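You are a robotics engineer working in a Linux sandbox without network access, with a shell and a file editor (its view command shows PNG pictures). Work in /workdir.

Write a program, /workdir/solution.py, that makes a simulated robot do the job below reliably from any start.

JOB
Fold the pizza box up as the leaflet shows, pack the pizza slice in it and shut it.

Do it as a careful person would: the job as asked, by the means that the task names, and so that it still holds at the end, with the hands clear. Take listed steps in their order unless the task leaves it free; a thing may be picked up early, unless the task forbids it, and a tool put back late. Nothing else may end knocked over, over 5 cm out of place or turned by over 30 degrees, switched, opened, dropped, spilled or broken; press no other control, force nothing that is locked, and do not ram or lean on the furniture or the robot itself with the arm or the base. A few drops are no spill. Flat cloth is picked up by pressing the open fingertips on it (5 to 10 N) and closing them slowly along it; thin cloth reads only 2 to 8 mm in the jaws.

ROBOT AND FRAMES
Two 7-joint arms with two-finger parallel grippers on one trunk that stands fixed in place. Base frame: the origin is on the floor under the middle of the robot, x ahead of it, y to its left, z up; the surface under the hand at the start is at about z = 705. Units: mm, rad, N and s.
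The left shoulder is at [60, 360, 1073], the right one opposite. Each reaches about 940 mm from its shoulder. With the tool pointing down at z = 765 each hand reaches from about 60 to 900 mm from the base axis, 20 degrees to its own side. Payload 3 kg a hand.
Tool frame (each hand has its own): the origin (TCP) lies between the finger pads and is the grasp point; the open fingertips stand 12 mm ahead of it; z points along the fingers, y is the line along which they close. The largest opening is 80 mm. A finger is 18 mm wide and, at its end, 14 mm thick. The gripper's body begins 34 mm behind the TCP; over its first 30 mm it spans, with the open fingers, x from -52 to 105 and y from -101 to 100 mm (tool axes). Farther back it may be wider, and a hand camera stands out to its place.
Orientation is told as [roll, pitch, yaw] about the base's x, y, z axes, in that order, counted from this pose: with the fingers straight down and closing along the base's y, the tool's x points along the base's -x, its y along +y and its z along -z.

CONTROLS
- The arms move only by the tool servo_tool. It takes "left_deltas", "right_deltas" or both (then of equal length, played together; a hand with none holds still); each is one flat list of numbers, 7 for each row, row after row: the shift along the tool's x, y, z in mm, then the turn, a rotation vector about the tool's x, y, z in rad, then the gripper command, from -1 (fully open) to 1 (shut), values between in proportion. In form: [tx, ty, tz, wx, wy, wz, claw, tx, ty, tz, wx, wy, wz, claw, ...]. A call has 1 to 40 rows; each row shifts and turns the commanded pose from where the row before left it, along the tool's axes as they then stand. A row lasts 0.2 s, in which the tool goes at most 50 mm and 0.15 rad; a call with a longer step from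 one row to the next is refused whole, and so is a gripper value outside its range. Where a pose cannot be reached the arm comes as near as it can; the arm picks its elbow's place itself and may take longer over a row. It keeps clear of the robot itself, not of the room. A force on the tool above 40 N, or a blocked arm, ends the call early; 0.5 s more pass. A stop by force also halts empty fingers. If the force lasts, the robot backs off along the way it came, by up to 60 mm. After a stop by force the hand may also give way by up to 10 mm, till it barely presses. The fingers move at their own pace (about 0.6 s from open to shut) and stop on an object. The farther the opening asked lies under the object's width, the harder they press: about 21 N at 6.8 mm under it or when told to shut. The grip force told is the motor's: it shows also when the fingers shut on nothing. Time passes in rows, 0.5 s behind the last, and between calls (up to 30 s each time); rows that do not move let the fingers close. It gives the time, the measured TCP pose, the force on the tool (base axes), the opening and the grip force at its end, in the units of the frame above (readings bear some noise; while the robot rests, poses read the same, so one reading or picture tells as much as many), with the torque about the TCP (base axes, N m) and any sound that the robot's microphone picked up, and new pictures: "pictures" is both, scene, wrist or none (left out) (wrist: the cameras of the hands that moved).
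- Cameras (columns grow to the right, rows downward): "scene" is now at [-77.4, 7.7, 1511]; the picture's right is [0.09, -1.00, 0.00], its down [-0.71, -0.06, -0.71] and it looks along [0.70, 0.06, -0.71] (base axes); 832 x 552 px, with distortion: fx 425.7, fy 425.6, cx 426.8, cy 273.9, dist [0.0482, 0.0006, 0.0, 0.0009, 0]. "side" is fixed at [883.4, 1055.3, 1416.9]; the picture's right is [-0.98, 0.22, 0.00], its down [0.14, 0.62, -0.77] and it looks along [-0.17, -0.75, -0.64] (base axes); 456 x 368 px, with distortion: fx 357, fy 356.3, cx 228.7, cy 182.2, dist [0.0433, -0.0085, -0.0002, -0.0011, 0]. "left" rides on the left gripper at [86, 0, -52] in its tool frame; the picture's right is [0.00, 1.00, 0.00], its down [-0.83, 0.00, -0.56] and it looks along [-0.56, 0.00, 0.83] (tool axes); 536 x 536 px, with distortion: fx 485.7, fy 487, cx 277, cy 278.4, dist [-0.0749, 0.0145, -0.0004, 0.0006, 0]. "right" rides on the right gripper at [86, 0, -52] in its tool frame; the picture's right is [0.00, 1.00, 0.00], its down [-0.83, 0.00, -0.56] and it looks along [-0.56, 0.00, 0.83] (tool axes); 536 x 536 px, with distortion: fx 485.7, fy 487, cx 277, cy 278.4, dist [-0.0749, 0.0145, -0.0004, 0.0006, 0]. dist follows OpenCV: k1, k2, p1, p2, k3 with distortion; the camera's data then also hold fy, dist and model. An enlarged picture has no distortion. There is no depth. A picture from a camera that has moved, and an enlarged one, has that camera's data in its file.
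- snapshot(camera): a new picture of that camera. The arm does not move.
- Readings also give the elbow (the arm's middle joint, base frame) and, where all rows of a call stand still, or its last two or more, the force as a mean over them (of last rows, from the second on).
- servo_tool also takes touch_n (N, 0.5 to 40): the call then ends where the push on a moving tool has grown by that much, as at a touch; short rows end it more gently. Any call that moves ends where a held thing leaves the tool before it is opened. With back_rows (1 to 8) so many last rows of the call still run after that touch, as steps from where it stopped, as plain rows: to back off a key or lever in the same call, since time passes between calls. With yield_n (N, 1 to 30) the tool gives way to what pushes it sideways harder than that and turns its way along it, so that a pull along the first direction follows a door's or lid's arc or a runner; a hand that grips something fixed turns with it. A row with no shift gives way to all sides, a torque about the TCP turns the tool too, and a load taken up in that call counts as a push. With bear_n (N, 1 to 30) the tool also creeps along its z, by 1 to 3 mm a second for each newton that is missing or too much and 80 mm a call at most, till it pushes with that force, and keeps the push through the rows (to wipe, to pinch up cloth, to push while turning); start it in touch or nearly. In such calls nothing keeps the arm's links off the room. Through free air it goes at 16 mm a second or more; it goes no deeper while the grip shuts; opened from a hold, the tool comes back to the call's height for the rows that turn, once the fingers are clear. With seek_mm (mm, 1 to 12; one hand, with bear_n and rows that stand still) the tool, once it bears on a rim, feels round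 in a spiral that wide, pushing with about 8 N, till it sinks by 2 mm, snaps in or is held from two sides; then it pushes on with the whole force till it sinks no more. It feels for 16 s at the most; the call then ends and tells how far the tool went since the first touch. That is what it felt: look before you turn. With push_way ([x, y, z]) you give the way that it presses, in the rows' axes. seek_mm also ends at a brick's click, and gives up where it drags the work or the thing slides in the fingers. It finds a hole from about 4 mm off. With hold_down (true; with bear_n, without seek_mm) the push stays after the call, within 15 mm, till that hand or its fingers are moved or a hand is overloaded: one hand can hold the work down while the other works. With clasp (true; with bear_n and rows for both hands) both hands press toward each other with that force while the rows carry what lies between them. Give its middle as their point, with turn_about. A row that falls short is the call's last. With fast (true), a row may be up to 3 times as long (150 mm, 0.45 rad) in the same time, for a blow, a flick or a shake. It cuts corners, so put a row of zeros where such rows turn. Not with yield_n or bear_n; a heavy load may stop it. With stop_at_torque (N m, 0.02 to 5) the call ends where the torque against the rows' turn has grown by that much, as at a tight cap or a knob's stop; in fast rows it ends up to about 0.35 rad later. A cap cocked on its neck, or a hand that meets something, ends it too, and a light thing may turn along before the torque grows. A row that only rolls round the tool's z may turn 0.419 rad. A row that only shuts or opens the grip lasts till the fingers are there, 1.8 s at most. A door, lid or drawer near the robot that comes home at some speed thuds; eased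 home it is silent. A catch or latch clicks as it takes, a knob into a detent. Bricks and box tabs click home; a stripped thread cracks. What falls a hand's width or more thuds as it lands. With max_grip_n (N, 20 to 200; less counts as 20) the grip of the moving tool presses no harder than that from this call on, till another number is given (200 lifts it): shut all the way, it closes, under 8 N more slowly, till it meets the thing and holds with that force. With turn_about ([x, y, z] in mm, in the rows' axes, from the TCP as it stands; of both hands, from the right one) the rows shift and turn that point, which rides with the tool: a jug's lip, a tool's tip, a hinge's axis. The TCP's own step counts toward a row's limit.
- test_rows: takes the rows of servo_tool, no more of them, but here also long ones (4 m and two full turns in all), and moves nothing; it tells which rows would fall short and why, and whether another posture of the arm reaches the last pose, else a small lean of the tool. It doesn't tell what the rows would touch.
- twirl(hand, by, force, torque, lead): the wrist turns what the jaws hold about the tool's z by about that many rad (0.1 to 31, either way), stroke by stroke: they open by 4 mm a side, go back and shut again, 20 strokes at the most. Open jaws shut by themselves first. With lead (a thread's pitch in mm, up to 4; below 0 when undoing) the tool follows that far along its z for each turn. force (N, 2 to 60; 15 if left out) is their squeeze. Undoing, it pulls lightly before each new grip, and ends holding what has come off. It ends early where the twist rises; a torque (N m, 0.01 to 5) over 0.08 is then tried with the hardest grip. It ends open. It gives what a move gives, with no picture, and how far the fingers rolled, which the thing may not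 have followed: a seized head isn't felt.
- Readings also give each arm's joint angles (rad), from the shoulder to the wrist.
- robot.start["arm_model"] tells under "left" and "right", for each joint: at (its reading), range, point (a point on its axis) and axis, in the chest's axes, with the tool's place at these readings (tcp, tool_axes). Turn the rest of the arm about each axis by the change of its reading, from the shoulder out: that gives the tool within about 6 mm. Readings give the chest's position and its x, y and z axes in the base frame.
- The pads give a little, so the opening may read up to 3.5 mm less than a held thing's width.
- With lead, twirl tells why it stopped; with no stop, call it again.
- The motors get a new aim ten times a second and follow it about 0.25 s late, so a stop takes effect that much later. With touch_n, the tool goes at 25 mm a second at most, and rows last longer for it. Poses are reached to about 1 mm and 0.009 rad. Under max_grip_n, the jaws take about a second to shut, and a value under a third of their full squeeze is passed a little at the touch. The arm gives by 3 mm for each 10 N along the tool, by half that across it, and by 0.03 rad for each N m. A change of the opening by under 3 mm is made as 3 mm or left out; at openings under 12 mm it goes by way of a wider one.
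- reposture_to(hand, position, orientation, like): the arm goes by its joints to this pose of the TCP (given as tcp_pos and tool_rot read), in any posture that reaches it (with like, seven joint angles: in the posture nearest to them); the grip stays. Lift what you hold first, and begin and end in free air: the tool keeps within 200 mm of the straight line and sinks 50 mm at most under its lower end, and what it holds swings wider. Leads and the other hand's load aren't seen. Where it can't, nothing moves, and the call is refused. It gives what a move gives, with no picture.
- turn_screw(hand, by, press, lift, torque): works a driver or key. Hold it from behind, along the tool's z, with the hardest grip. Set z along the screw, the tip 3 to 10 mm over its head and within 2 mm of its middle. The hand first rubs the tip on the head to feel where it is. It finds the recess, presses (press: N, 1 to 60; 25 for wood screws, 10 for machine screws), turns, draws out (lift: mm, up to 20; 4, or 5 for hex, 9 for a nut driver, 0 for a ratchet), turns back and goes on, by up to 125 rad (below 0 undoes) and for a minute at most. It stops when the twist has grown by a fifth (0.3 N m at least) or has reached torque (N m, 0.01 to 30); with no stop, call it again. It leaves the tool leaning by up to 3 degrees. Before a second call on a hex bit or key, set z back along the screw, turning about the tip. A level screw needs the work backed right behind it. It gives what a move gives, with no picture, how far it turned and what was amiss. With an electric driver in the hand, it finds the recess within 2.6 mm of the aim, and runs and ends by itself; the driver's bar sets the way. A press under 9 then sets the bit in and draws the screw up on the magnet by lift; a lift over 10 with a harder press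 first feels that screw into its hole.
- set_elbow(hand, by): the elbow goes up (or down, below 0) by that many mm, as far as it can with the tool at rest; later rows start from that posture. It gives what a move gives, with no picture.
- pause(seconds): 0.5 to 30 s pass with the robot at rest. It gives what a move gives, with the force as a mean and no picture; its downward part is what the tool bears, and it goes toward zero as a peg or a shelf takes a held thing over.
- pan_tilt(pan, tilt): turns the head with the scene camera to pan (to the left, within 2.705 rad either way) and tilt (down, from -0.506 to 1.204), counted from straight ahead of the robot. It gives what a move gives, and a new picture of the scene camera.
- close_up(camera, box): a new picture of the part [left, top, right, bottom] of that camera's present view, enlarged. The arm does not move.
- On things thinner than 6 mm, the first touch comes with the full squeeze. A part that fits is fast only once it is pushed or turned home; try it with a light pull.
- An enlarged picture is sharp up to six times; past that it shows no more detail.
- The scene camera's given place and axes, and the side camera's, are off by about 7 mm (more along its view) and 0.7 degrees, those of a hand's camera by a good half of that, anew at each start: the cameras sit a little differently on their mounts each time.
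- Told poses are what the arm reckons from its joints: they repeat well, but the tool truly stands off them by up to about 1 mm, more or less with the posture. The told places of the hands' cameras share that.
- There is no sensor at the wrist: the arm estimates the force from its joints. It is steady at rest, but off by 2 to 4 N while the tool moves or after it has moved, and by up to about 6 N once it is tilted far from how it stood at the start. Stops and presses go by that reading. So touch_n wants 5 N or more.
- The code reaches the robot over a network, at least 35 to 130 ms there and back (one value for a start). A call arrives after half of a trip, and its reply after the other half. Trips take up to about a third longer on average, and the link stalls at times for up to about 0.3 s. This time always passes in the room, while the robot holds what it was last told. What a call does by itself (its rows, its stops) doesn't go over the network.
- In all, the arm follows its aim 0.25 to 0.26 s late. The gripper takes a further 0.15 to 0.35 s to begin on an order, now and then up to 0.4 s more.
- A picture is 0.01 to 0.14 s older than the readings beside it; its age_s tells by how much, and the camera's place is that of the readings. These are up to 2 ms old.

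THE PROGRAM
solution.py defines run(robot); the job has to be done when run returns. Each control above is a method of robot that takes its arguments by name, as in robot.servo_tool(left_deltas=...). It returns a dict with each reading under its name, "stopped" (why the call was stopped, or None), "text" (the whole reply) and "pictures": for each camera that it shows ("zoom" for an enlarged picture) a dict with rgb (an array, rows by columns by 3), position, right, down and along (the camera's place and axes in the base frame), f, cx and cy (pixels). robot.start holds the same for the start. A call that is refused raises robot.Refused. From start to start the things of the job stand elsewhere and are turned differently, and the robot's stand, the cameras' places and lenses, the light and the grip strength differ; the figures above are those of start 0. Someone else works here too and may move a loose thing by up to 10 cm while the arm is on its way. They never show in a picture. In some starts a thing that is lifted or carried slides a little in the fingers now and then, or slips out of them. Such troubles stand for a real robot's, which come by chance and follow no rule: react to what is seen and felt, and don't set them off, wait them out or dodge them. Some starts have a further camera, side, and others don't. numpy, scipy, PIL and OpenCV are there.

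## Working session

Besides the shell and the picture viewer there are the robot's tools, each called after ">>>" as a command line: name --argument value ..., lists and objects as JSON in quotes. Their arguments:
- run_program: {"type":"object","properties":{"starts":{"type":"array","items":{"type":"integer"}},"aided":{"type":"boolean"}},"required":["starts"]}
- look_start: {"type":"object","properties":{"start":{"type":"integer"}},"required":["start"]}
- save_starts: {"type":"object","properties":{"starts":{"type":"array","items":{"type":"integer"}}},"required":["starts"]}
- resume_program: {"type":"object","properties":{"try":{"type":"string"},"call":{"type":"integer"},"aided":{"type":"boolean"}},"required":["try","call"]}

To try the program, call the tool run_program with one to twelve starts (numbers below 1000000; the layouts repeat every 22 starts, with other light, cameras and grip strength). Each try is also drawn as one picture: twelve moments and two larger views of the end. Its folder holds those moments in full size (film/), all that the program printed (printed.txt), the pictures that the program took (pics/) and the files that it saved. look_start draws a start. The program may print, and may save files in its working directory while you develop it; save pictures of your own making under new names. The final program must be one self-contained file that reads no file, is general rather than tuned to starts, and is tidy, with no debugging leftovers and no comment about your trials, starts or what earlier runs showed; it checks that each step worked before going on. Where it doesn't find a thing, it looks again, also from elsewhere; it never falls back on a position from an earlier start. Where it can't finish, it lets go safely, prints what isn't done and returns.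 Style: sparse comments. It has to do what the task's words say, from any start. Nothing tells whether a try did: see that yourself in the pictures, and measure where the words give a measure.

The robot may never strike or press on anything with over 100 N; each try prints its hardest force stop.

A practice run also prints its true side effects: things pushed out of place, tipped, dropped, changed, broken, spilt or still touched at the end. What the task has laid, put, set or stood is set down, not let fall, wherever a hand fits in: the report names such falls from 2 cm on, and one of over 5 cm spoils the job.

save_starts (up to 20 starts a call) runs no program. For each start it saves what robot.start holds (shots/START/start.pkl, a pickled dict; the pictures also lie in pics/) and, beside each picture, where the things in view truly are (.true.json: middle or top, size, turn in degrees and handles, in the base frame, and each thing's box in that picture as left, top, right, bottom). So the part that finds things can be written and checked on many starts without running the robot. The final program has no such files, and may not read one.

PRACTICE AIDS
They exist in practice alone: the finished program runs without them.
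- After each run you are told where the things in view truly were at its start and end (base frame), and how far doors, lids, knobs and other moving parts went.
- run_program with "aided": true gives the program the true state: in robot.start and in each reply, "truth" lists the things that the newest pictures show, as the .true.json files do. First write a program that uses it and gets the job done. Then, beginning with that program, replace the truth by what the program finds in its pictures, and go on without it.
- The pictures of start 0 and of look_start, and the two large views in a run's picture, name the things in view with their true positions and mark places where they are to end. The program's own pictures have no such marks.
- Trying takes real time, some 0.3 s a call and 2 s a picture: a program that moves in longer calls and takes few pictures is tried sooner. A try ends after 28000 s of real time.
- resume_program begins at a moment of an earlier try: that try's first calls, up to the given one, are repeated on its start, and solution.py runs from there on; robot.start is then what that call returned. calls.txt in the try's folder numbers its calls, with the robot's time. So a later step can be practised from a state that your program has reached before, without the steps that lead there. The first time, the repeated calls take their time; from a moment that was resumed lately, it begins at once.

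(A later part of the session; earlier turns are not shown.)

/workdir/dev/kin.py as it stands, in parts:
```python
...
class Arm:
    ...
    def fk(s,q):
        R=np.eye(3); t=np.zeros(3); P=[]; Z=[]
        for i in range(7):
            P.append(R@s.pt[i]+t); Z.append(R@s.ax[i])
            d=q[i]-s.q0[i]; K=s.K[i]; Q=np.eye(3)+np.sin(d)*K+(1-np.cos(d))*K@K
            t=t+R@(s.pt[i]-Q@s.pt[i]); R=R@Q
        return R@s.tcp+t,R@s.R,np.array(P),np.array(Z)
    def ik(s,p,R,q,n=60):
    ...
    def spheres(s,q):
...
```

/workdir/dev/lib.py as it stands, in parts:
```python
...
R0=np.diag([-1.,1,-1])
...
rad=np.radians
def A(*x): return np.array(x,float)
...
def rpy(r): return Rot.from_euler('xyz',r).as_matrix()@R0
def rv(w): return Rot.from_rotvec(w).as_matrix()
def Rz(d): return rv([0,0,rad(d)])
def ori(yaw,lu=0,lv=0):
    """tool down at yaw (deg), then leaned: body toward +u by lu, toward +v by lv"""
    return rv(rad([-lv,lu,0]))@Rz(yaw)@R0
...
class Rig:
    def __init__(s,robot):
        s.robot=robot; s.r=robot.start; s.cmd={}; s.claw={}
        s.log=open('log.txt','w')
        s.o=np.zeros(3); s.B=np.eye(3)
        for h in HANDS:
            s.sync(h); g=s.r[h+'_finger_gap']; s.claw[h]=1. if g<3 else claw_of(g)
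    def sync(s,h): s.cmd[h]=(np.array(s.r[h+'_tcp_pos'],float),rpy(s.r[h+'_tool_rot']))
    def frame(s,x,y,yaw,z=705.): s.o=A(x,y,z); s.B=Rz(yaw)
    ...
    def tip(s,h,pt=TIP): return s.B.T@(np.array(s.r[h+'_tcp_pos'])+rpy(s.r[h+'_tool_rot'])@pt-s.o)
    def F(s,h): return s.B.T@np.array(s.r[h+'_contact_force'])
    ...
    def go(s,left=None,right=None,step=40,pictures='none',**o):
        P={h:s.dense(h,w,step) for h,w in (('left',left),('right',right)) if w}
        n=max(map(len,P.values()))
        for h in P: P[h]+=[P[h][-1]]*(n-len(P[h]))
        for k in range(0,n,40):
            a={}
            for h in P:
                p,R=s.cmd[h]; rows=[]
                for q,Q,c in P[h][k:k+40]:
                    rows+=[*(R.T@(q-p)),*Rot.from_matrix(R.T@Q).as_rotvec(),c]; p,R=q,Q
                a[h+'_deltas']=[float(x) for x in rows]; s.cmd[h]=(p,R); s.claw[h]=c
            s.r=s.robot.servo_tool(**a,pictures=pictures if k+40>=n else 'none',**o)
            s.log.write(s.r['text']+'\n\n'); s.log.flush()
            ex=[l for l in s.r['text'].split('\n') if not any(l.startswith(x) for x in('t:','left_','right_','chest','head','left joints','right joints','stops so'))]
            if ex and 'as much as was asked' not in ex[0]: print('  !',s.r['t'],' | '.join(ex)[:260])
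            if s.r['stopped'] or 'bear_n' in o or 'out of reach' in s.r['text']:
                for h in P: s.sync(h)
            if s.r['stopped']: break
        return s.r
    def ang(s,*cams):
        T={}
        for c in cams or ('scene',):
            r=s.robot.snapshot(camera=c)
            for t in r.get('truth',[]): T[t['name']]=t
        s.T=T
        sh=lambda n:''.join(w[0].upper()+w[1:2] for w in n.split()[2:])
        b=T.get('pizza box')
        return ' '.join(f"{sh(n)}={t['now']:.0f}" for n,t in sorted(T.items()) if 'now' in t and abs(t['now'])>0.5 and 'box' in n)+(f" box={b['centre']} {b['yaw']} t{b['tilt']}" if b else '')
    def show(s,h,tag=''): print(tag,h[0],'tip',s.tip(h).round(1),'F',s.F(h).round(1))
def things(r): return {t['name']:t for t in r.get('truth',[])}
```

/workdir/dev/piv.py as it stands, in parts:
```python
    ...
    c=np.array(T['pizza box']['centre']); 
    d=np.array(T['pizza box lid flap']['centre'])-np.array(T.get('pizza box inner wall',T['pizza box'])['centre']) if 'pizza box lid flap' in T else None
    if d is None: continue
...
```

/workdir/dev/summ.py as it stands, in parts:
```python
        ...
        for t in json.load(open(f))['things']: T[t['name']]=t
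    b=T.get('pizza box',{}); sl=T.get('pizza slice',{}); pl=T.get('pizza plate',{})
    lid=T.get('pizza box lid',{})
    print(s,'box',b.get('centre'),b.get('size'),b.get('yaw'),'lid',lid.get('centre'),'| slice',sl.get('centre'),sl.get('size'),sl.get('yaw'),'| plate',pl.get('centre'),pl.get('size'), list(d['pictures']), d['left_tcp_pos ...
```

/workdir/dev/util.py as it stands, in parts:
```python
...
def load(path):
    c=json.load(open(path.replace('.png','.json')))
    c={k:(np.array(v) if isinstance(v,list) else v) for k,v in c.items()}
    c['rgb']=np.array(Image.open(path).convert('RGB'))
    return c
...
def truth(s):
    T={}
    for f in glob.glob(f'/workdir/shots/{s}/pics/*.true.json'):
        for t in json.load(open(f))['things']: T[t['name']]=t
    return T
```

View /workdir/dev/ov0.png

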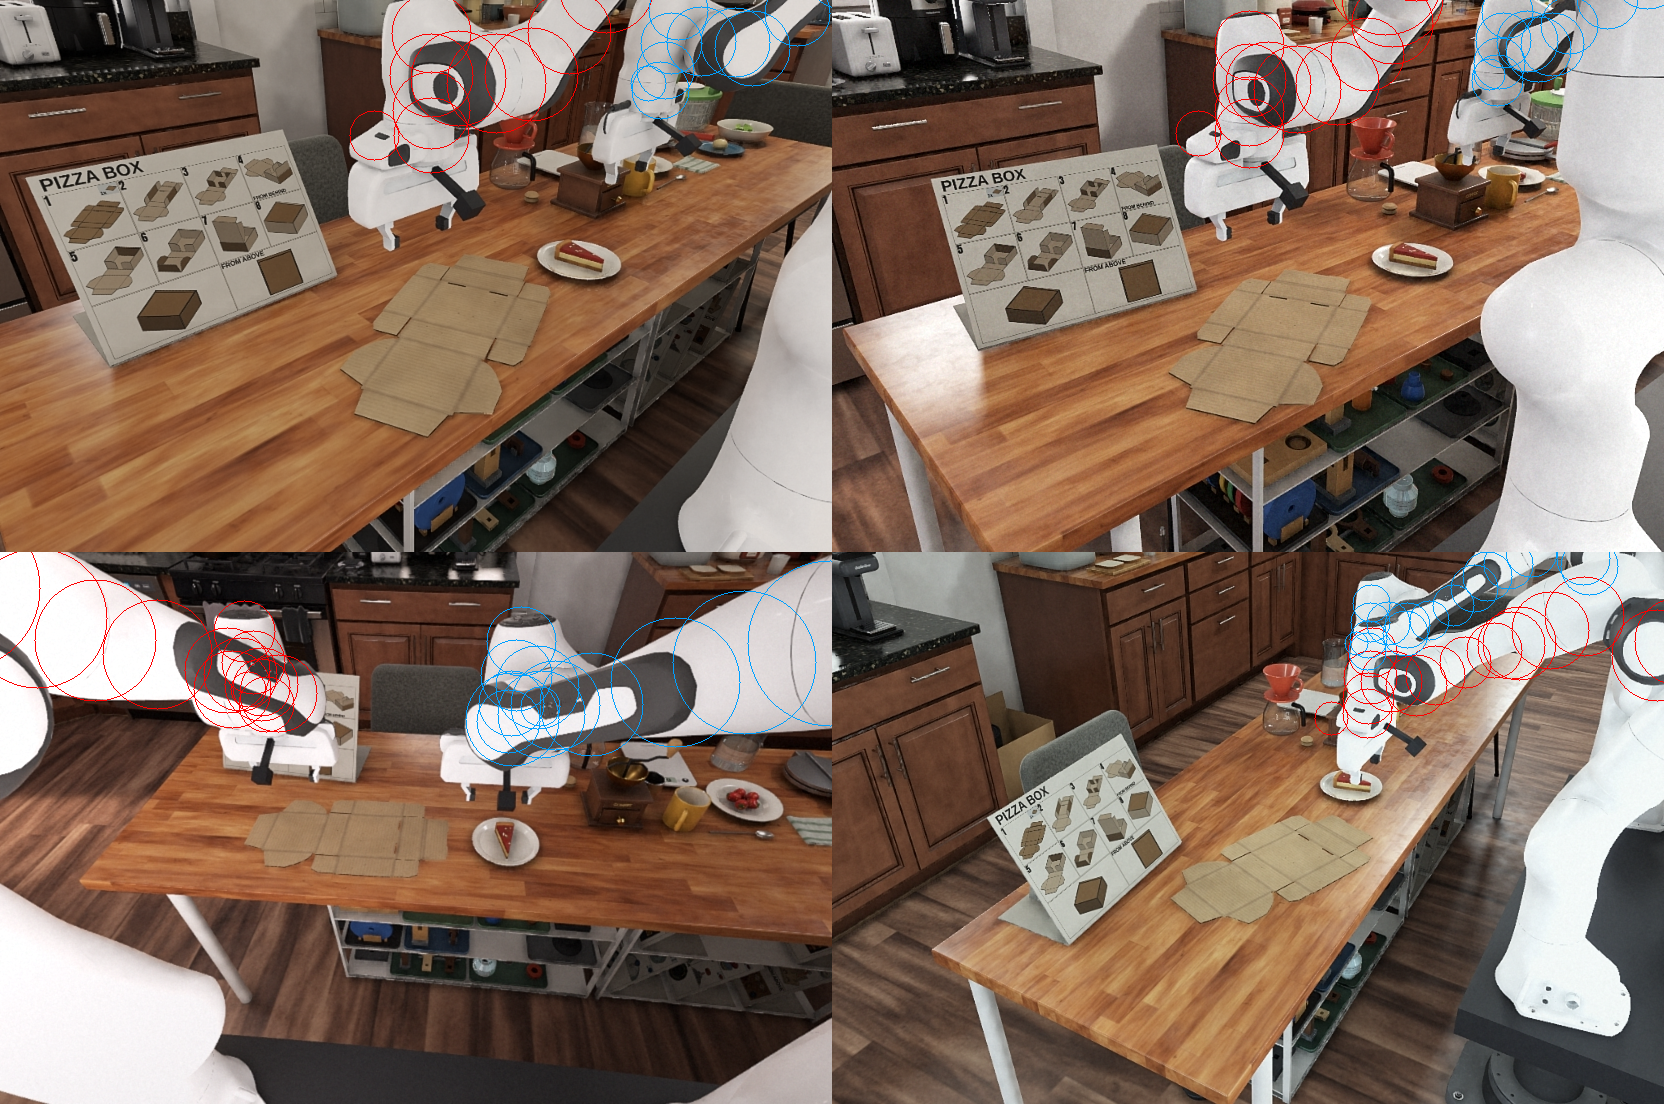

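```bash
cd /workdir
cat > dev/boxm.py <<'E'
def mirror(P): return [(-u,v) for u,v in P[::-1]]
def sym(P): return P+mirror(P)
_SIDE=[(76.5,-70.7),(135.8,-70.7),(135.8,70.7),(76.5,70.7)]
_EAR=[(79,70.7),(134,70.7),(134,111),(124.5,130.3),(79,130.3)]
_WING=[(72,139),(80,141),(89,147),(99,158),(110,175),(120,194),(120,245),(72,264)]
# name: parent, point on crease, way from crease to free edge, outline
PANELS={'base':(None,None,None,sym([(76.5,-74.1),(76.5,74.1)])),
 'front':('base',(0,-74.1),(0,-1),sym([(76.5,-133),(76.5,-74.1)])),
 'top':('front',(0,-133),(0,-1),sym([(72,-140),(72,-133)])),
 'inner':('top',(0,-140),(0,-1),sym([(22.5,-197.5),(24.5,-200),(54,-200),(56,-197.5),(69,-197.5),(72,-140)])),
 'back':('base',(0,74.1),(0,1),sym([(76.5,74.1),(76.5,133)])),
 'lid':('back',(0,133),(0,1),sym([(72,133),(72,271)])),
 'flap':('lid',(0,271),(0,1),sym([(67,271),(56,320.5)]))}
for n,k in(('near',-1),('far',1)):
    f=lambda P,j=1:[(k*u,j*v) for u,v in P]
    PANELS[n]=('base',(k*76.5,0),(k,0),f(_SIDE))
    PANELS[n+'_front']=(n,(k*106,-70.7),(0,-1),f(_EAR,-1))
    PANELS[n+'_back']=(n,(k*106,70.7),(0,1),f(_EAR))
    PANELS[n+'_wing']=('lid',(k*72,202),(k,0),f(_WING))
def placed(name,ang):
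    """rotation and shift that carry the panel from the flat blank to its folded place"""
    par,h,n,_=PANELS[name]
    if par is None: return np.eye(3),np.zeros(3)
    R,t=placed(par,ang); h=A(*h,1.5); Q=rv(np.cross(A(*n,0),[0,0,1])*rad(ang.get(name,0)))
    return R@Q,t+R@(h-Q@h)
TRUE={'left side':'near','right side':'far','left front ear':'near_front','left back ear':'near_back','right front ear':'far_front','right back ear':'far_back','front wall':'front','wall top':'top','inner wall':'inner','back wall':'back','lid':'lid','lid flap':'flap','left lid wing':'near_wing','right lid wing':'far_wing'}
E
cat > dev/mock.py <<'E'
import sys,pickle,os; sys.path.insert(0,'/workdir/dev')
from kin import *
import cv2
def hand_boxes(gap):
    B=[((-24,-102,-70),(24,102,-34),'body'),((-32,-104,-100),(32,104,-70),'body'),((-52,-16,-82),(-30,16,-45),'block'),((72,-16,-76),(105,16,-41),'cam'),((30,-6,-92),(80,6,-62),'cam')]
    g=gap/2
    for k in(-1,1):
        for w,z0,z1,n in((14,0,12,'tip'),(19,-12,0,'tip'),(26,-34,-12,'tip')):
            B.append(((-9.5,min(k*g,k*(g+w)),z0),(9.5,max(k*g,k*(g+w)),z1),n))
    return B
def box_pts(B,st=12):
    P=[]
    for lo,hi,n in B:
        ax=[np.linspace(a,b,int(np.ceil((b-a)/st))+1) for a,b in zip(lo,hi)]
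        P.append(np.stack(np.meshgrid(*ax),-1).reshape(-1,3))
    return np.vstack(P)
def sdf(B,P):
    D=[]
    for lo,hi,n in B:
        c=(np.add(lo,hi))/2; h=(np.subtract(hi,lo))/2; d=np.abs(P-c)-h
        D.append((np.linalg.norm(np.maximum(d,0),axis=1)+np.minimum(d.max(1),0)).min())
    return np.array(D)
class Mock:
    Refused=Exception; mock=True
    def __init__(s,start,mod):
        s.start=pickle.load(open(f'/workdir/shots/{start}/start.pkl','rb')); s.mod=mod
        s.arm={h:Arm(s.start['arm_model'][h],np.array(s.start['chest position']),h) for h in('left','right')}
        s.q={h:np.array(s.arm[h].q0) for h in s.arm}; s.pose={h:(np.array(s.start[h+'_tcp_pos']),mod.rpy(s.start[h+'_tool_rot'])) for h in s.arm}
        s.gap={h:80. for h in s.arm}; s.t=0; s.worst={}; s.g=None; s.plate=None; s.quiet=False; s.all=[]
        s.pts={}
        for n,(_,_,_,o) in mod.PANELS.items():
            o=np.array(o,np.float32); U,V=np.meshgrid(np.arange(o[:,0].min(),o[:,0].max()+1,6),np.arange(o[:,1].min(),o[:,1].max()+1,6))
            P=[(u,v) for u,v in zip(U.ravel(),V.ravel()) if cv2.pointPolygonTest(o,(float(u),float(v)),False)>=0]
            for a,b in zip(o,np.roll(o,1,0)): P+=list(np.linspace(a,b,int(np.linalg.norm(a-b)/4)+2))
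            s.pts[n]=np.c_[np.array(P),np.full(len(P),1.5)]
    def note(s,k,v,w=''):
        if k not in s.worst or v<s.worst[k][0]: s.worst[k]=(v,w)
    def check(s,moved):
        g=s.g; S={h:s.arm[h].spheres(s.q[h]) for h in s.arm}; B={h:hand_boxes(s.gap[h]) for h in s.arm}
        HP={h:box_pts(B[h])@s.pose[h][1].T+s.pose[h][0] for h in s.arm}
        d=np.linalg.norm(S['left'][0][:,None]-S['right'][0][None],axis=2)-S['left'][1][:,None]-S['right'][1][None]
        s.note('arms',d.min(),'%d-%d'%np.unravel_index(d.argmin(),d.shape))
        for h,o in(('left','right'),('right','left')):
            d=np.linalg.norm(HP[h][:,None]-S[o][0][None],axis=2)-S[o][1]; s.note('arms',d.min(),h[0]+'hand-%d'%d.min(0).argmin())
            d=sdf(B[o],(HP[h]-s.pose[o][0])@s.pose[o][1]); s.note('arms',d.min(),o[0]+B[o][d.argmin()][2])
        for h in s.arm:
            p,R=s.pose[h]; Bb=[b for b in B[h] if b[2]!='tip']
            s.note(h[0]+'tab',min((box_pts(Bb,300)@R.T+p)[:,2].min(),(S[h][0][:,2]-S[h][1]).min())-705)
            if g is not None:
                for n,P in s.pts.items():
                    Q,t=s.mod.placed(n,g.a); Pw=(P@Q.T+t)@g.B.T+g.o
                    d=sdf(Bb,(Pw-p)@R)-1.5; s.note(h[0]+'box',d.min(),Bb[d.argmin()][2]+'/'+n)
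                    d=np.linalg.norm(Pw[:,None]-S[h][0][None],axis=2)-S[h][1]; s.note(h[0]+'box',d.min(),'arm/'+n)
            if s.plate is not None:
                P=HP[h]; r=np.hypot(*(P[:,:2]-s.plate).T)
                s.note('plate',min(np.maximum(r-85,P[:,2]-722).min(),np.maximum(r-58,P[:,2]-743).min()))
    def report(s,tag):
        lim={'arms':15,'ltab':8,'rtab':8,'lbox':4,'rbox':4,'lreach':12,'rreach':12,'llim':5,'rlim':5,'plate':8,'lerr':-1,'rerr':-1,'lhop':-15,'rhop':-15}
        bad={k:v for k,v in s.worst.items() if v[0]<lim[k]}
        s.all.append((tag,dict(s.worst)))
        if not s.quiet: print(f'{tag:14s}',' '.join(f"{'**' if k in bad else ''}{k}={v[0]:.0f}{'('+v[1]+')' if v[1] else ''}" for k,v in sorted(s.worst.items()) if v[0]<lim[k]+(20 if lim[k]>0 else 0)))
        s.worst={}
    def reply(s,stopped=None):
        r=dict(s.start); r['stopped']=stopped; r['text']=''; r['t']=s.t
        for h in s.arm:
            p,R=s.pose[h]; r[h+'_tcp_pos']=list(p); r[h+'_tool_rot']=list(Rot.from_matrix(R@s.mod.R0).as_euler('xyz')); r[h+'_finger_gap']=s.gap[h]; r[h+'_joint angles']=list(s.q[h])
        return r
    def servo_tool(s,left_deltas=None,right_deltas=None,**o):
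        D={h:np.reshape(d,(-1,7)) for h,d in(('left',left_deltas),('right',right_deltas)) if d}
        n=len(next(iter(D.values()))); assert n<=40; acc=99
        for i in range(n):
            for h in D:
                x=D[h][i]; assert np.linalg.norm(x[:3])<=50 and np.linalg.norm(x[3:6])<=0.15
                p,R=s.pose[h]; p=p+R@x[:3]; R=R@Rot.from_rotvec(x[3:6]).as_matrix(); s.pose[h]=(p,R); s.gap[h]=40*(1-x[6])
                a=s.arm[h]; q,e=a.ik(p,R,s.q[h]); s.note(h[0]+'hop',-np.degrees(np.abs(q-s.q[h]).max())/2); s.q[h]=q; s.note(h[0]+'err',-e)
                P=a.fk(q)[2]; s.note(h[0]+'reach',719.4-np.linalg.norm(P[4]-P[0]))
                m=np.minimum(q-a.lim[:,0],a.lim[:,1]-q); s.note(h[0]+'lim',np.degrees(m.min()),'q%d'%(m.argmin()+1))
                acc+=np.linalg.norm(x[:3])+200*np.linalg.norm(x[3:6])
            if acc>15 or i==n-1: s.check(D); acc=0
        s.t+=0.2*n+0.6
        return s.reply()
    def pause(s,seconds): s.t+=seconds; return s.reply()
    def snapshot(s,camera): return s.reply()
if __name__=='__main__':
    import importlib.util
    os.chdir('/tmp')
    sp=importlib.util.spec_from_file_location('sol','/workdir/solution.py'); mod=importlib.util.module_from_spec(sp); sp.loader.exec_module(mod)
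    m=Mock(int(sys.argv[1]),mod); m.args=[float(x) for x in sys.argv[2:]]
    from util import truth
    m.start['truth']=list(truth(int(sys.argv[1])).values())
    T=truth(int(sys.argv[1])%22); m.plate=np.array(T['pizza plate']['centre'][:2])
    mod.run(m); print('t',m.t)
E
python3 - <<'E'
s=open('/workdir/dev/lib.py').read()
s=s.replace("        s.o=np.zeros(3); s.B=np.eye(3)\n","        s.o=np.zeros(3); s.B=np.eye(3); s.a={}; s.mock=hasattr(robot,'worst') and isinstance(robot.worst,dict); s.n=0\n        if s.mock: robot.g=s\n")
s=s.replace("            s.r=s.robot.servo_tool(","            s.n+=1; s.r=s.robot.servo_tool(")
i=s.index("    def ang(s,*cams):"); j=s.index("    def show(s,h")
s=s[:i]+'''    def ang(s,*cams,upd=False):
        if s.mock: return ''
        T={}
        for c in cams or ('scene',):
            s.n+=1; T.update(things(s.robot.snapshot(camera=c)))
        s.T=T; a={TRUE[n[10:]]:t['now'] for n,t in T.items() if n[10:] in TRUE and 'now' in t}; s.true=a
        b=T.get('pizza box')
        if upd:
            s.a.update(a)
            P=[(A(*PANELS[TRUE[n[10:]]][1]),A(*t['pivot'][:2])) for n,t in T.items() if n[10:] in TRUE and (TRUE[n[10:]] in('near','far','front','back') or (TRUE[n[10:]] in('lid','flap') and abs(s.a.get('back',0))+abs(s.a.get('lid',0))<8))]
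            if b: P.append((A(0,0),A(*b['centre'][:2])))
            if len(P)>1:
                X,Y=np.array([p[0] for p in P]),np.array([p[1] for p in P]); x,y=X-X.mean(0),Y-Y.mean(0)
                w=np.arctan2((x[:,0]*y[:,1]-x[:,1]*y[:,0]).sum(),(x*y).sum()); o=Y.mean(0)-Rz(np.degrees(w))[:2,:2]@X.mean(0)
                s.frame(o[0],o[1],np.degrees(w))
        return ' '.join(f"{n}={v:.0f}" for n,v in sorted(a.items()) if abs(v)>1.5)+(f" box={[int(x) for x in b['centre']]} {b['yaw']} t{b['tilt']}" if b else '')
    def mark(s,tag,*cams):
        if s.mock: s.robot.report(tag)
        else: print(f'[{s.n}] {tag}:',s.ang(*cams,upd=True) if cams else '')
'''+s[j:]
open('/workdir/dev/lib.py','w').write(s)
E
cat > dev/mk <<'E'
#!/bin/bash
cd /workdir; cat dev/lib.py dev/boxm.py $(for x in "$@"; do echo dev/$x.py; done) > solution.py; python3 -m py_compile solution.py
E
cat > dev/steps.py <<'E'
CAMS=('side','scene','left','right')
def up(g,h,z=150):
    p,R=g.cmd[h]; return (A(p[0],p[1],max(p[2],705+z)),R)
def swing(g,h,p,R,via=None,claw=None,z=150):
    """way up, over and round to a pose; the wrist turns the way its range allows"""
    a=up(g,h,z); mid=90 if h=='right' else -90
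    def yaw(R):
        Q=R@R0; y=np.degrees(2*np.arctan2(*Rot.from_matrix(Q).as_quat()[[2,3]])); return (y-mid+180)%360-180+mid
    y0,y1=yaw(a[1]),yaw(R); b=A(p[0],p[1],max(p[2],705+z))
    n=int(abs(y1-y0)//100)
    return [a]+[(a[0]+(b-a[0])*i/(n+1),ori(y0+(y1-y0)*i/(n+1)),claw) for i in range(1,n+1)]+[(b,R,claw)]
def press(g,h,u,v,R,force=25,z=3):
    W=g.W; low=max(abs((R@A(x,y,0))[2]) for x in(-9,9) for y in(-14,14))
    g.go(**{h:swing(g,h,*W((u,v,z+100),R),claw=1)+[(*W((u,v,z+low+7),R),1,20)]})
    if g.mock: g.go(**{h:[W((u,v,z+low),R)]}); return
    g.go(**{h:[W((u,v,z+low-6),R)]},step=1,touch_n=6)
    p,Q=g.cmd[h]
    g.go(**{h:[(p,Q)]*8},bear_n=force,hold_down=True,push_way=[float(x) for x in Q.T@A(0,0,-1)])
def edge_lift(g,h,name,at,L,R,to=70,deep=4.5):
    W=g.W; _,c,n,_=PANELS[name]; n=A(*n,0); c=A(*c,1.5)+at*np.abs(n[[1,0,2]])
    E=A(0,-14*np.sign(R[:,1]@n),12)
    def P(r,t): return W(c+r*(n*np.cos(rad(t))+A(0,0,np.sin(rad(t))))-1.3*(A(0,0,np.cos(rad(t)))-n*np.sin(rad(t))),R,E)
    g.go(**{h:swing(g,h,*W(c+n*(L+10)+A(0,0,80),R,E),claw=1)+[(*W(c+n*(L+8)+A(0,0,5),R,E),1,20),(*P(L+6,0),1,2),(*P(L-deep,0),1,1.5)]})
    if not g.mock: print('   edge F',g.F(h).round(1),'tip',g.tip(h,E).round(1))
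    if g.mock: g.a[name]=to/2
    g.go(**{h:[(*P(L-deep,t),1,1.2 if t<=10 else 3) for t in range(5,to+1,5)]})
    if not g.mock: print('   lifted F',g.F(h).round(1),g.ang('side'))
    g.a[name]=to-18
    g.go(**{h:[(*P(L+12,to),1,6),P(L+25,to-30)]},step=15)
def sweep(g,h,name,at,R,to,r=45):
    W=g.W; _,c,n,_=PANELS[name]; n=A(*n,0); c=A(*c,1.5)+at*np.abs(n[[1,0,2]])
    E=A(0,-14*np.sign(R[:,1]@n),12)
    def P(r,t): return W(c+r*(n*np.cos(rad(t))+A(0,0,np.sin(rad(t))))-1.5*(A(0,0,np.cos(rad(t)))-n*np.sin(rad(t))),R,E)
    z=r*0.62
    g.go(**{h:[W(c+n*70+A(0,0,z),R,E),(*W(c+n*50+A(0,0,z),R,E),1,10),(*W(c+n*8+A(0,0,r-2),R,E),1,6)]+[(*P(r,t),1,5) for t in np.linspace(90,to,4)]},step=20)
    g.a[name]=to
    if g.mock: g.go(**{h:[P(r,to)]})
    else: print('   swept F',g.F(h).round(1),g.ang('side'))
    g.a[name]=to-18
    g.go(**{h:[(*W(c+n*25+A(0,0,r),R,E),1,8)]})
def drag(g,h,x,y,yaw,at=(0,30)):
    R=ori(-90 if h=='left' else 90); W=g.W
    g.go(**{h:swing(g,h,*W((*at,100),R),claw=-1)+[(*W((*at,10),R),-1,20)]})
    if not g.mock: g.go(**{h:[W((*at,-3),R)]},step=1,touch_n=6)
    z=g.tip(h)[2]-(0 if g.mock else 3)
    g.go(**{h:[W((*at,z),R)]*2}); g.frame(x,y,yaw)
    g.go(**{h:[W((*at,z),R)]},step=12); g.show(h,'dragged')
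    g.go(**{h:[up(g,h,120)]})
def begin(robot):
    g=Rig(robot); T=things(robot.start)
    c=A(*T['pizza box']['centre']); d=A(*T['pizza box lid']['centre'])-c
    g.frame(c[0],c[1],np.degrees(np.arctan2(-d[0],d[1]))); return g
def sides(g):
    press(g,'right',15,-35,ori(180,8,-15)); g.mark('hold','side')
    edge_lift(g,'left','near',50,59.3,ori(-90,0,8)); g.mark('lift near','side')
    sweep(g,'left','near',50,ori(-90,0,8),107); g.mark('near','side')
    g.go(left=swing(g,'left',*g.W((0,200,150),ori(-90))))
    press(g,'right',-10,-35,ori(0,-5,-15)); g.mark('hold','side')
    edge_lift(g,'left','far',50,59.3,ori(-90,0,8)); g.mark('lift far','side')
    sweep(g,'left','far',50,ori(-90,0,8),107); g.mark('far','side','scene')
E
cat > dev/e4.py <<'E'
def run(robot):
    g=begin(robot); x,y=robot.args if g.mock and robot.args else (560,100)
    drag(g,'left',x,y,0); g.mark('drag','side','scene')
    g.go(left=swing(g,'left',*g.W((-100,200,150),ori(-90))))
    sides(g)
E
dev/mk steps e4; time python3 dev/mock.py 20; python3 dev/mock.py 17 650 170;  python3 dev/mock.py 12 500 220
```

```text
  ! 5.0 
  ! 6.0 
  ! 8.4 
dragged l tip [ 0. 30. 10.] F [0. 0. 0.]
  ! 9.600000000000001 
drag           
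  ! 11.400000000000002 
  ! 18.800000000000004 
  ! 19.600000000000005 
hold           llim=18(q4) rbox=19(body/inner) rtab=22
  ! 25.000000000000007 
  ! 32.00000000000001 
  ! 33.800000000000004 
lift near      **arms=5(lbody) lbox=8(body/near_back) llim=15(q4) rbox=19(body/inner) rtab=22
  ! 37.800000000000004 
  ! 38.6 
  ! 40.2 
near           **arms=-14(rbody) lbox=23(body/near) llim=19(q4) rbox=19(body/inner) rtab=22
  ! 42.400000000000006 
  ! 50.400000000000006 
  ! 51.2 
hold           **arms=11(rbody) llim=22(q4) rbox=7(cam/near) rtab=22
  ! 56.800000000000004 
  ! 63.800000000000004 
  ! 65.60000000000001 
lift far       **arms=-5(lbody) lbox=8(body/far_back) rbox=7(cam/near) rtab=23
  ! 69.60000000000001 
  ! 70.4 
  ! 72.0 
far            **arms=-14(rbody) lbox=23(body/far) rbox=7(cam/near) rtab=23
t 72.0
  ! 5.4 
  ! 6.4 
  ! 8.600000000000001 
dragged l tip [ 0. 30. 10.] F [0. 0. 0.]
  ! 9.8 
drag           
  ! 11.600000000000001 
  ! 19.0 
  ! 19.8 
hold           rbox=19(body/inner) rlim=19(q2) rreach=18 rtab=22
  ! 25.200000000000003 
  ! 32.2 
  ! 34.0 
lift near      **arms=5(lbody) lbox=8(body/near_back) rbox=19(body/inner) rtab=22
  ! 38.0 
  ! 38.8 
  ! 40.4 
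near           **arms=-14(rbody) lbox=23(body/near) rbox=19(body/inner) rtab=22
  ! 42.6 
  ! 50.6 
  ! 51.4 
hold           **arms=11(rbody) rbox=7(cam/near) rlim=24(q2) rreach=24 rtab=22
  ! 57.0 
  ! 64.0 
  ! 65.8 
lift far       **arms=-5(lbody) lbox=8(body/far_back) rbox=7(cam/near) rtab=23
  ! 69.8 
  ! 70.6 
  ! 72.19999999999999 
far            **arms=-14(rbody) lbox=23(body/far) rbox=7(cam/near) rtab=23
t 72.19999999999999
  ! 4.0 
  ! 5.0 
  ! 7.2 
dragged l tip [ 0. 30. 10.] F [0. 0. 0.]
  ! 8.4 
drag           
  ! 10.200000000000001 
  ! 17.6 
  ! 18.400000000000002 
hold           llim=8(q4) rbox=19(body/inner) rlim=24(q2) rtab=22
  ! 23.800000000000004 
  ! 30.800000000000004 
  ! 32.6 
lift near      **arms=-0(8-15) lbox=8(body/near_back) **lerr=-3 **llim=0(q4) rbox=19(body/inner) rtab=22
  ! 36.6 
  ! 37.4 
  ! 39.0 
near           **arms=-14(rbody) lbox=23(body/near) llim=14(q4) rbox=19(body/inner) rtab=22
  ! 41.2 
  ! 49.2 
  ! 50.0 
hold           **arms=11(rbody) llim=6(q4) rbox=7(cam/near) rtab=22
  ! 55.6 
  ! 62.6 
  ! 64.4 
lift far       **arms=-5(lbody) lbox=8(body/far_back) rbox=7(cam/near) rtab=23
  ! 68.4 
  ! 69.2 
  ! 70.8 
far            **arms=-14(rbody) lbox=23(body/far) rbox=7(cam/near) rtab=23
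t 70.8
real	0m4.289s
user	0m4.117s
sys	0m0.288s
```

```bash
cd /workdir; python3 - <<'E'
s=open('dev/lib.py').read()
s=s.replace("if ex and 'as much as was asked' not in ex[0]: print","if ex and ex[0] and 'as much as was asked' not in ex[0]: print")
open('dev/lib.py','w').write(s)
s=open('dev/steps.py').read()
i=s.index("def sweep("); j=s.index("def drag(")
s=s[:i]+'''def crease(g,name,at):
    """point on the crease, way out, way up, in the box frame"""
    par,c,n,_=PANELS[name]; n=A(*n,0); c=A(*c,1.5)+at*np.abs(n[[1,0,2]])
    Q,t=placed(par,g.a); return Q@c+t,Q@n,Q[:,2]
def corner(R,d):
    """the part of the shut fingers' tip that lies farthest along d"""
    l=R.T@d; return A(9*np.clip(l[0]/0.3,-1,1),14*np.clip(l[1]/0.3,-1,1),12)
def sweep(g,h,name,at,R,to,r=45,z=14):
    W=g.W; c,n,k=crease(g,name,at); E=corner(R,-n)
    def P(r,t): return W(c+r*(n*np.cos(rad(t))+k*np.sin(rad(t)))-1.5*(k*np.cos(rad(t))-n*np.sin(rad(t))),R,E)
    g.go(**{h:swing(g,h,*W(c+n*72+k*70,R,E),z=100)+[(*W(c+n*70+k*z,R,E),1,20)]})
    a0=g.a[name]; g.a[name]=60
    g.go(**{h:[(*W(c+n*52+k*(z+2),R,E),1,6),(*W(c+n*28+k*(r-12),R,E),1,5),(*W(c+n*8+k*(r-2),R,E),1,6)]+[(*P(r,t),1,5) for t in np.linspace(90,to,4)]},step=20)
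    g.a[name]=to
    if g.mock: g.go(**{h:[P(r,to)]})
    else: print('   swept F',g.F(h).round(1),g.ang('side'))
    g.a[name]=to-18
    g.go(**{h:[(*W(c+n*25+k*r,R,E),1,8)]})
'''+s[j:]
i=s.index("def sides(")
s=s[:i]+'''def sides(g):
    press(g,'right',30,-35,ori(180,8,-15)); g.mark('hold','side')
    edge_lift(g,'left','near',25,59.3,ori(-90,0,8),to=50); g.mark('lift near','side')
    sweep(g,'left','near',40,ori(0,-15,10),107); g.mark('near','side')
    g.go(left=swing(g,'left',*g.W((0,250,150),ori(-90))))
    press(g,'right',-20,-35,ori(0,0,-15)); g.mark('hold','side')
    edge_lift(g,'left','far',25,59.3,ori(-90,0,8),to=50); g.mark('lift far','side')
    sweep(g,'left','far',40,ori(-180,15,10),107); g.mark('far','side','scene')
'''
open('dev/steps.py','w').write(s)
E
dev/mk steps e4; python3 dev/mock.py 20; python3 dev/mock.py 17 650 170;  python3 dev/mock.py 12 500 220
```

```text
dragged l tip [ 0. 30. 10.] F [0. 0. 0.]
drag           
hold           llim=18(q4) rbox=19(body/inner) rtab=22
lift near      **arms=7(15-8) lbox=15(cam/near_back) llim=17(q4) rbox=19(body/inner) rtab=22
near           arms=18(15-8) lbox=14(body/near_back) **llim=0(q6) rbox=19(body/inner) rtab=22
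hold           **arms=7(lhand-8) llim=17(q6) rbox=13(cam/near) rtab=22
lift far       **arms=4(8-12) lbox=15(cam/far_back) rbox=13(cam/near) rtab=25
far            arms=26(rbody) lbox=14(body/far_back) rbox=13(cam/near) rtab=25
t 80.19999999999999
dragged l tip [ 0. 30. 10.] F [0. 0. 0.]
drag           
hold           rbox=19(body/inner) rlim=15(q2) **rreach=6 rtab=22
lift near      **arms=7(15-8) lbox=15(cam/near_back) rbox=19(body/inner) rtab=22
near           **arms=13(8-7) lbox=14(body/near_back) llim=10(q6) rbox=19(body/inner) rtab=22
hold           **arms=7(lhand-8) rbox=13(cam/near) rlim=20(q2) rreach=12 rtab=22
lift far       **arms=2(8-12) lbox=15(cam/far_back) lreach=24 rbox=13(cam/near) rtab=25
far            arms=26(rbody) lbox=14(body/far_back) **lerr=-15 llim=11(q2) **lreach=0 rbox=13(cam/near) rtab=25
t 80.39999999999999
dragged l tip [ 0. 30. 10.] F [0. 0. 0.]
drag           
hold           llim=8(q4) rbox=19(body/inner) rlim=22(q2) rtab=22
lift near      **arms=-1(8-8) lbox=15(cam/near_back) **llim=1(q4) rbox=19(body/inner) rtab=22
near           lbox=14(body/near_back) **lhop=-19 **llim=0(q5) rbox=19(body/inner) rtab=22
hold           **lerr=-352 **lhop=-19 **llim=0(q6) rbox=13(cam/near) rtab=22
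lift far       **arms=11(lbody) lbox=15(cam/far_back) **lerr=-443 **llim=0(q2) **lreach=9 rbox=13(cam/near) rtab=25
far            arms=22(2-11) lbox=14(body/far_back) **lerr=-611 **lhop=-22 **llim=0(q2) **lreach=1 rbox=13(cam/near) rtab=25
t 79.0
```

```bash
cd /workdir; python3 - <<'E'
s=open('dev/steps.py').read()
i=s.index("def sides(")
s=s[:i]+'''def sides(g):
    press(g,'right',30,-35,ori(180,8,-19)); g.mark('hold','side')
    edge_lift(g,'left','near',30,59.3,ori(-90,0,12),to=50); g.mark('lift near','side')
    sweep(g,'left','near',45,ori(0,-10,12),107); g.mark('near','side')
    g.go(left=swing(g,'left',*g.W((0,250,150),ori(-90))))
    press(g,'right',-20,-35,ori(0,0,-19)); g.mark('hold','side')
    edge_lift(g,'left','far',30,59.3,ori(-90,0,12),to=50); g.mark('lift far','side')
    sweep(g,'left','far',45,ori(-180,10,12),107); g.mark('far','side','scene')
'''
open('dev/steps.py','w').write(s)
E
sed -i 's/(560,100)/(600,70)/' dev/e4.py; dev/mk steps e4; python3 dev/mock.py 20
```

```text
dragged l tip [ 0. 30. 10.] F [0. 0. 0.]
drag           
hold           rbox=13(body/inner) rtab=15
lift near      arms=22(15-8) lbox=11(cam/near_back) llim=24(q4) rbox=13(body/inner) rtab=15
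near           arms=24(lhand-8) lbox=11(body/near_back) llim=15(q6) rbox=13(body/inner) rtab=15
hold           **arms=9(lhand-8) rbox=13(body/inner) rtab=15
lift far       **arms=11(lbody) lbox=11(cam/far_back) rbox=13(cam/near) rtab=18
far            arms=22(lblock) lbox=11(body/far_back) rbox=13(cam/near) rtab=18
t 79.39999999999999
```

>>> run_program --starts '[20]' --aided true

```text
start 20: the program ran to its end; ended at 88 s after 39 calls; force stops 1, the hardest at 40 N; side effects: slice box is still touched; picture: runs/012_start20/film.png
truly, at the start (base frame, mm): pizza box middle [629.0, 32.0, 706.0], turned -13.0 degrees; pizza slice middle [638.0, -280.0, 726.0], turned -95.0 degrees; pizza box inside top [630.0, 33.0, 708.0], turned -13.0 degrees; pizza box left lid wing middle [583.0, 253.0, 706.0], turned to 0.0 degrees (shut 90.0, open 0.0); pizza box left back ear middle [548.0, 153.0, 706.0], turned to 0.0 degrees (shut 90.0, open 0.0); pizza box lid middle [674.0, 229.0, 706.0], turned to 0.0 degrees (shut 90.0, open 0.0); pizza box back wall middle [652.0, 133.0, 706.0], turned to -0.0 degrees (shut 90.0, open 0.0); pizza box lid flap middle [694.0, 320.0, 706.0], turned to 0.0 degrees (shut 90.0, open 0.0); pizza box left side middle [526.0, 55.0, 706.0], turned to -0.0 degrees (shut 90.0, open 0.0); pizza box right lid wing middle [767.0, 212.0, 706.0], turned to 0.0 degrees (shut 90.0, open 0.0); pizza plate middle [643.0, -280.0, 714.0], turned -95.0 degrees; pizza box right back ear middle [755.0, 106.0, 706.0], turned to 0.0 degrees (shut 90.0, open 0.0); pizza box inner wall middle [592.0, -133.0, 706.0], turned to -0.0 degrees (shut 90.0, open 0.0); pizza box right side middle [733.0, 8.0, 706.0], turned to -0.0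 degrees (shut 90.0, open 0.0); pizza box wall top middle [599.0, -102.0, 706.0], turned to -0.0 degrees (shut 90.0, open 0.0); pizza box left front ear middle [504.0, -43.0, 706.0], turned to -0.0 degrees (shut 90.0, open 0.0)
truly, at the end (base frame, mm): pizza box middle [632.0, 44.0, 706.0], turned -17.0 degrees; pizza slice middle [638.0, -280.0, 726.0], turned -95.0 degrees; pizza box inside top [633.0, 46.0, 708.0], turned -17.0 degrees; pizza box front wall middle [602.0, -55.0, 707.0], turned to 0.1 degrees (shut 90.0, open 0.0); pizza box right side middle [734.0, 13.0, 707.0], turned to 1.0 degrees (shut 90.0, open 0.0); pizza box right back ear middle [763.0, 109.0, 707.0], turned to 0.0 degrees (shut 90.0, open 0.0); pizza box left side middle [532.0, 74.0, 714.0], turned to 13.8 degrees (shut 90.0, open 0.0); pizza box wall top middle [593.0, -87.0, 707.0], turned to -0.0 degrees (shut 90.0, open 0.0); pizza box left front ear middle [503.0, -22.0, 714.0], turned to 0.0 degrees (shut 90.0, open 0.0); pizza box inner wall middle [584.0, -118.0, 707.0], turned to -0.0 degrees (shut 90.0, open 0.0); pizza box back wall middle [662.0, 143.0, 706.0], turned to 0.0 degrees (shut 90.0, open 0.0); pizza box left back ear middle [561.0, 170.0, 714.0], turned to 0.0 degrees (shut 90.0, open 0.0); pizza box right lid wing middle [782.0, 214.0, 707.0], turned to 0.4 degrees (shut 90.0, open 0.0); pizza box lid middle [691.0, 238.0, 706.0], turned to -0.0 degrees (shut 90.0, open 0.0); pizza box left lid wing middle [602.0, 268.0, 707.0], turned to 0.0 degrees (shut 90.0, open 0.0); pizza box lid flap middle [718.0, 327.0, 707.0], turned to 0.0 degrees (shut 90.0, open 0.0)
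truly, parts that move: pizza box left lid wing turns from 90 (shut) to 0 (open) degrees: 0 at the start, 0 to 0 on the way, 0 at the end; pizza box left back ear turns from 90 (shut) to 0 (open) degrees: 0 at the start, 0 to 0 on the way, 0 at the end; pizza box lid turns from 90 (shut) to 0 (open) degrees: 0 at the start, 0 to 0 on the way, -0 at the end; pizza box back wall turns from 90 (shut) to 0 (open) degrees: -0 at the start, -0 to -0 on the way, 0 at the end; pizza box lid flap turns from 90 (shut) to 0 (open) degrees: 0 at the start, 0 to 0 on the way, 0 at the end; pizza box left side turns from 90 (shut) to 0 (open) degrees: -0 at the start, -0 to 13.8 on the way, 13.8 at the end; pizza box right lid wing turns from 90 (shut) to 0 (open) degrees: 0 at the start, 0 to 0.4 on the way, 0.4 at the end; pizza box right back ear turns from 90 (shut) to 0 (open) degrees: 0 at the start, 0 to 0 on the way, 0 at the end
dragged l tip [ 0.9 28.1  2.7] F [ 3.1 -2.2  6.5]
[5] drag:  box=[610, 51, 706] -11.0 t0
[11] hold:  box=[610, 51, 706] -11.0 t0
  ! 30.0 stopped in row 21 (left hand): the force on the tool passed its limit at 40 N (the readings are from after the stop); the commanded pose is now the measured one
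   edge F [-4.4  1.1  4.3] tip [-139.8   29.8    1.8]
   lifted F [-1.3 -0.6  0.5] near=13 box=[616, 50, 706] -12.0 t0
[16] lift near: near=13 box=[616, 50, 706] -12.0 t0
   swept F [ 0.  -0.1  0.8] near=14 box=[632, 43, 706] -17.0 t0
[21] near: near=14 box=[632, 43, 706] -17.0 t0
[26] hold: near=14 box=[632, 44, 706] -17.0 t0
  ! 68.0 left hand out of reach, approached as far as the arm can: row 14 (row 14: the arm is stretched; short by 19.0 mm and 0.0 rad)
   edge F [ 0.2  0.7 -1.3] tip [143.8  32.9  44. ]
   lifted F [ 1.4  0.1 -0.7] near=14 box=[632, 44, 706] -17.0 t0
  ! 82.0 left hand out of reach, approached as far as the arm can: row 6 (row 6: the arm is stretched; short by 14.0 mm and 0.0 rad)
[32] lift far: near=14 box=[632, 44, 706] -17.0 t0
  ! 83.8 left hand out of reach, approached as far as the arm can: row 6 (row 6: the arm is stretched; short by 2.0 mm and 0.122 rad)
  ! 85.2 left hand out of reach, approached as far as the arm can: row 3 (row 3: the arm is stretched; short by 6.0 mm and 0.087 rad)
   swept F [0.2 0.8 0.5] near=14 box=[632, 44, 706] -17.0 t0
[37] far: near=14 box=[632, 44, 706] -17.0 t0
```

```bash
cd /workdir; python3 - <<'E'
t=open('runs/012_start20/log.txt').read().split('\n\n')
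for b in t[:12]:
    L=b.split('\n')
    print(' | '.join(l.replace('_contact_force','F').replace('_tcp_pos','P').replace('_wrist_torque','T') for l in L if l.startswith(('t:','left_tcp','left_contact','left_wrist','right_contact','stopped'))))
E
```

```text
t: 5.0 | leftP: [635.4, 61.2, 727.4] | leftF: [-2.0, 0.7, 0.7] | leftT: [-0.04, -0.19, 0.04] | rightF: [-0.7, 0.2, 0.0]
t: 7.9 | leftP: [635.2, 61.5, 719.7] | leftF: [-0.5, 0.6, -0.5] | leftT: [0.02, -0.1, 0.04] | rightF: [-0.5, 0.2, -0.2] | stopped in row 12 (left hand): the force on the tool changed by as much as was asked; the commanded pose now lies on the row's line, as far along as the tool got
t: 8.8 | leftP: [635.5, 61.0, 719.6] | leftF: [-1.0, 2.1, 6.4] | leftT: [0.15, 0.11, 0.06] | rightF: [-0.5, 0.2, -0.2]
t: 10.3 | leftP: [600.9, 98.2, 719.7] | leftF: [3.1, -2.2, 6.5] | leftT: [0.09, 0.17, 0.06] | rightF: [-0.4, 0.1, -0.3]
t: 11.5 | leftP: [599.7, 101.1, 824.6] | leftF: [2.5, -1.5, 0.7] | leftT: [0.22, 0.13, -0.09] | rightF: [-1.4, 0.8, 0.0]
t: 13.3 | leftP: [549.1, 266.9, 866.0] | leftF: [0.9, -1.6, 1.2] | leftT: [0.18, 0.0, -0.01] | rightF: [-1.0, 1.9, 0.4]
t: 20.2 | leftP: [548.7, 266.8, 866.1] | leftF: [0.2, 0.7, 0.8] | leftT: [-0.05, 0.01, -0.02] | rightF: [0.1, 0.4, 0.9]
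t: 23.2 | leftP: [548.7, 266.7, 866.1] | leftF: [0.2, 0.6, 0.8] | leftT: [-0.04, 0.02, -0.01] | rightF: [-1.6, 0.0, 3.1] | stopped in row 12 (right hand): the force on the tool changed by as much as was asked; the commanded pose now lies on the row's line, as far along as the tool got
t: 25.3 | leftP: [548.3, 266.8, 866.2] | leftF: [0.3, 0.6, 0.8] | leftT: [-0.04, 0.02, -0.01] | rightF: [-9.2, -2.5, 24.9]
t: 30.0 | leftP: [465.2, 111.0, 718.6] | leftF: [-4.1, 1.9, 4.3] | leftT: [0.03, -0.04, 0.11] | rightF: [-0.2, -0.3, 4.7] | stopped in row 21 (left hand): the force on the tool passed its limit at 40 N (the readings are from after the stop); the commanded pose is now the measured one
t: 36.1 | leftP: [493.3, 105.9, 759.5] | leftF: [-1.4, -0.4, 0.5] | leftT: [0.05, -0.15, 0.02] | rightF: [0.8, -1.0, 5.7]
t: 37.9 | leftP: [450.7, 113.8, 745.6] | leftF: [0.8, 0.4, 1.0] | leftT: [-0.02, 0.07, 0.07] | rightF: [0.8, -0.6, 5.6]
```

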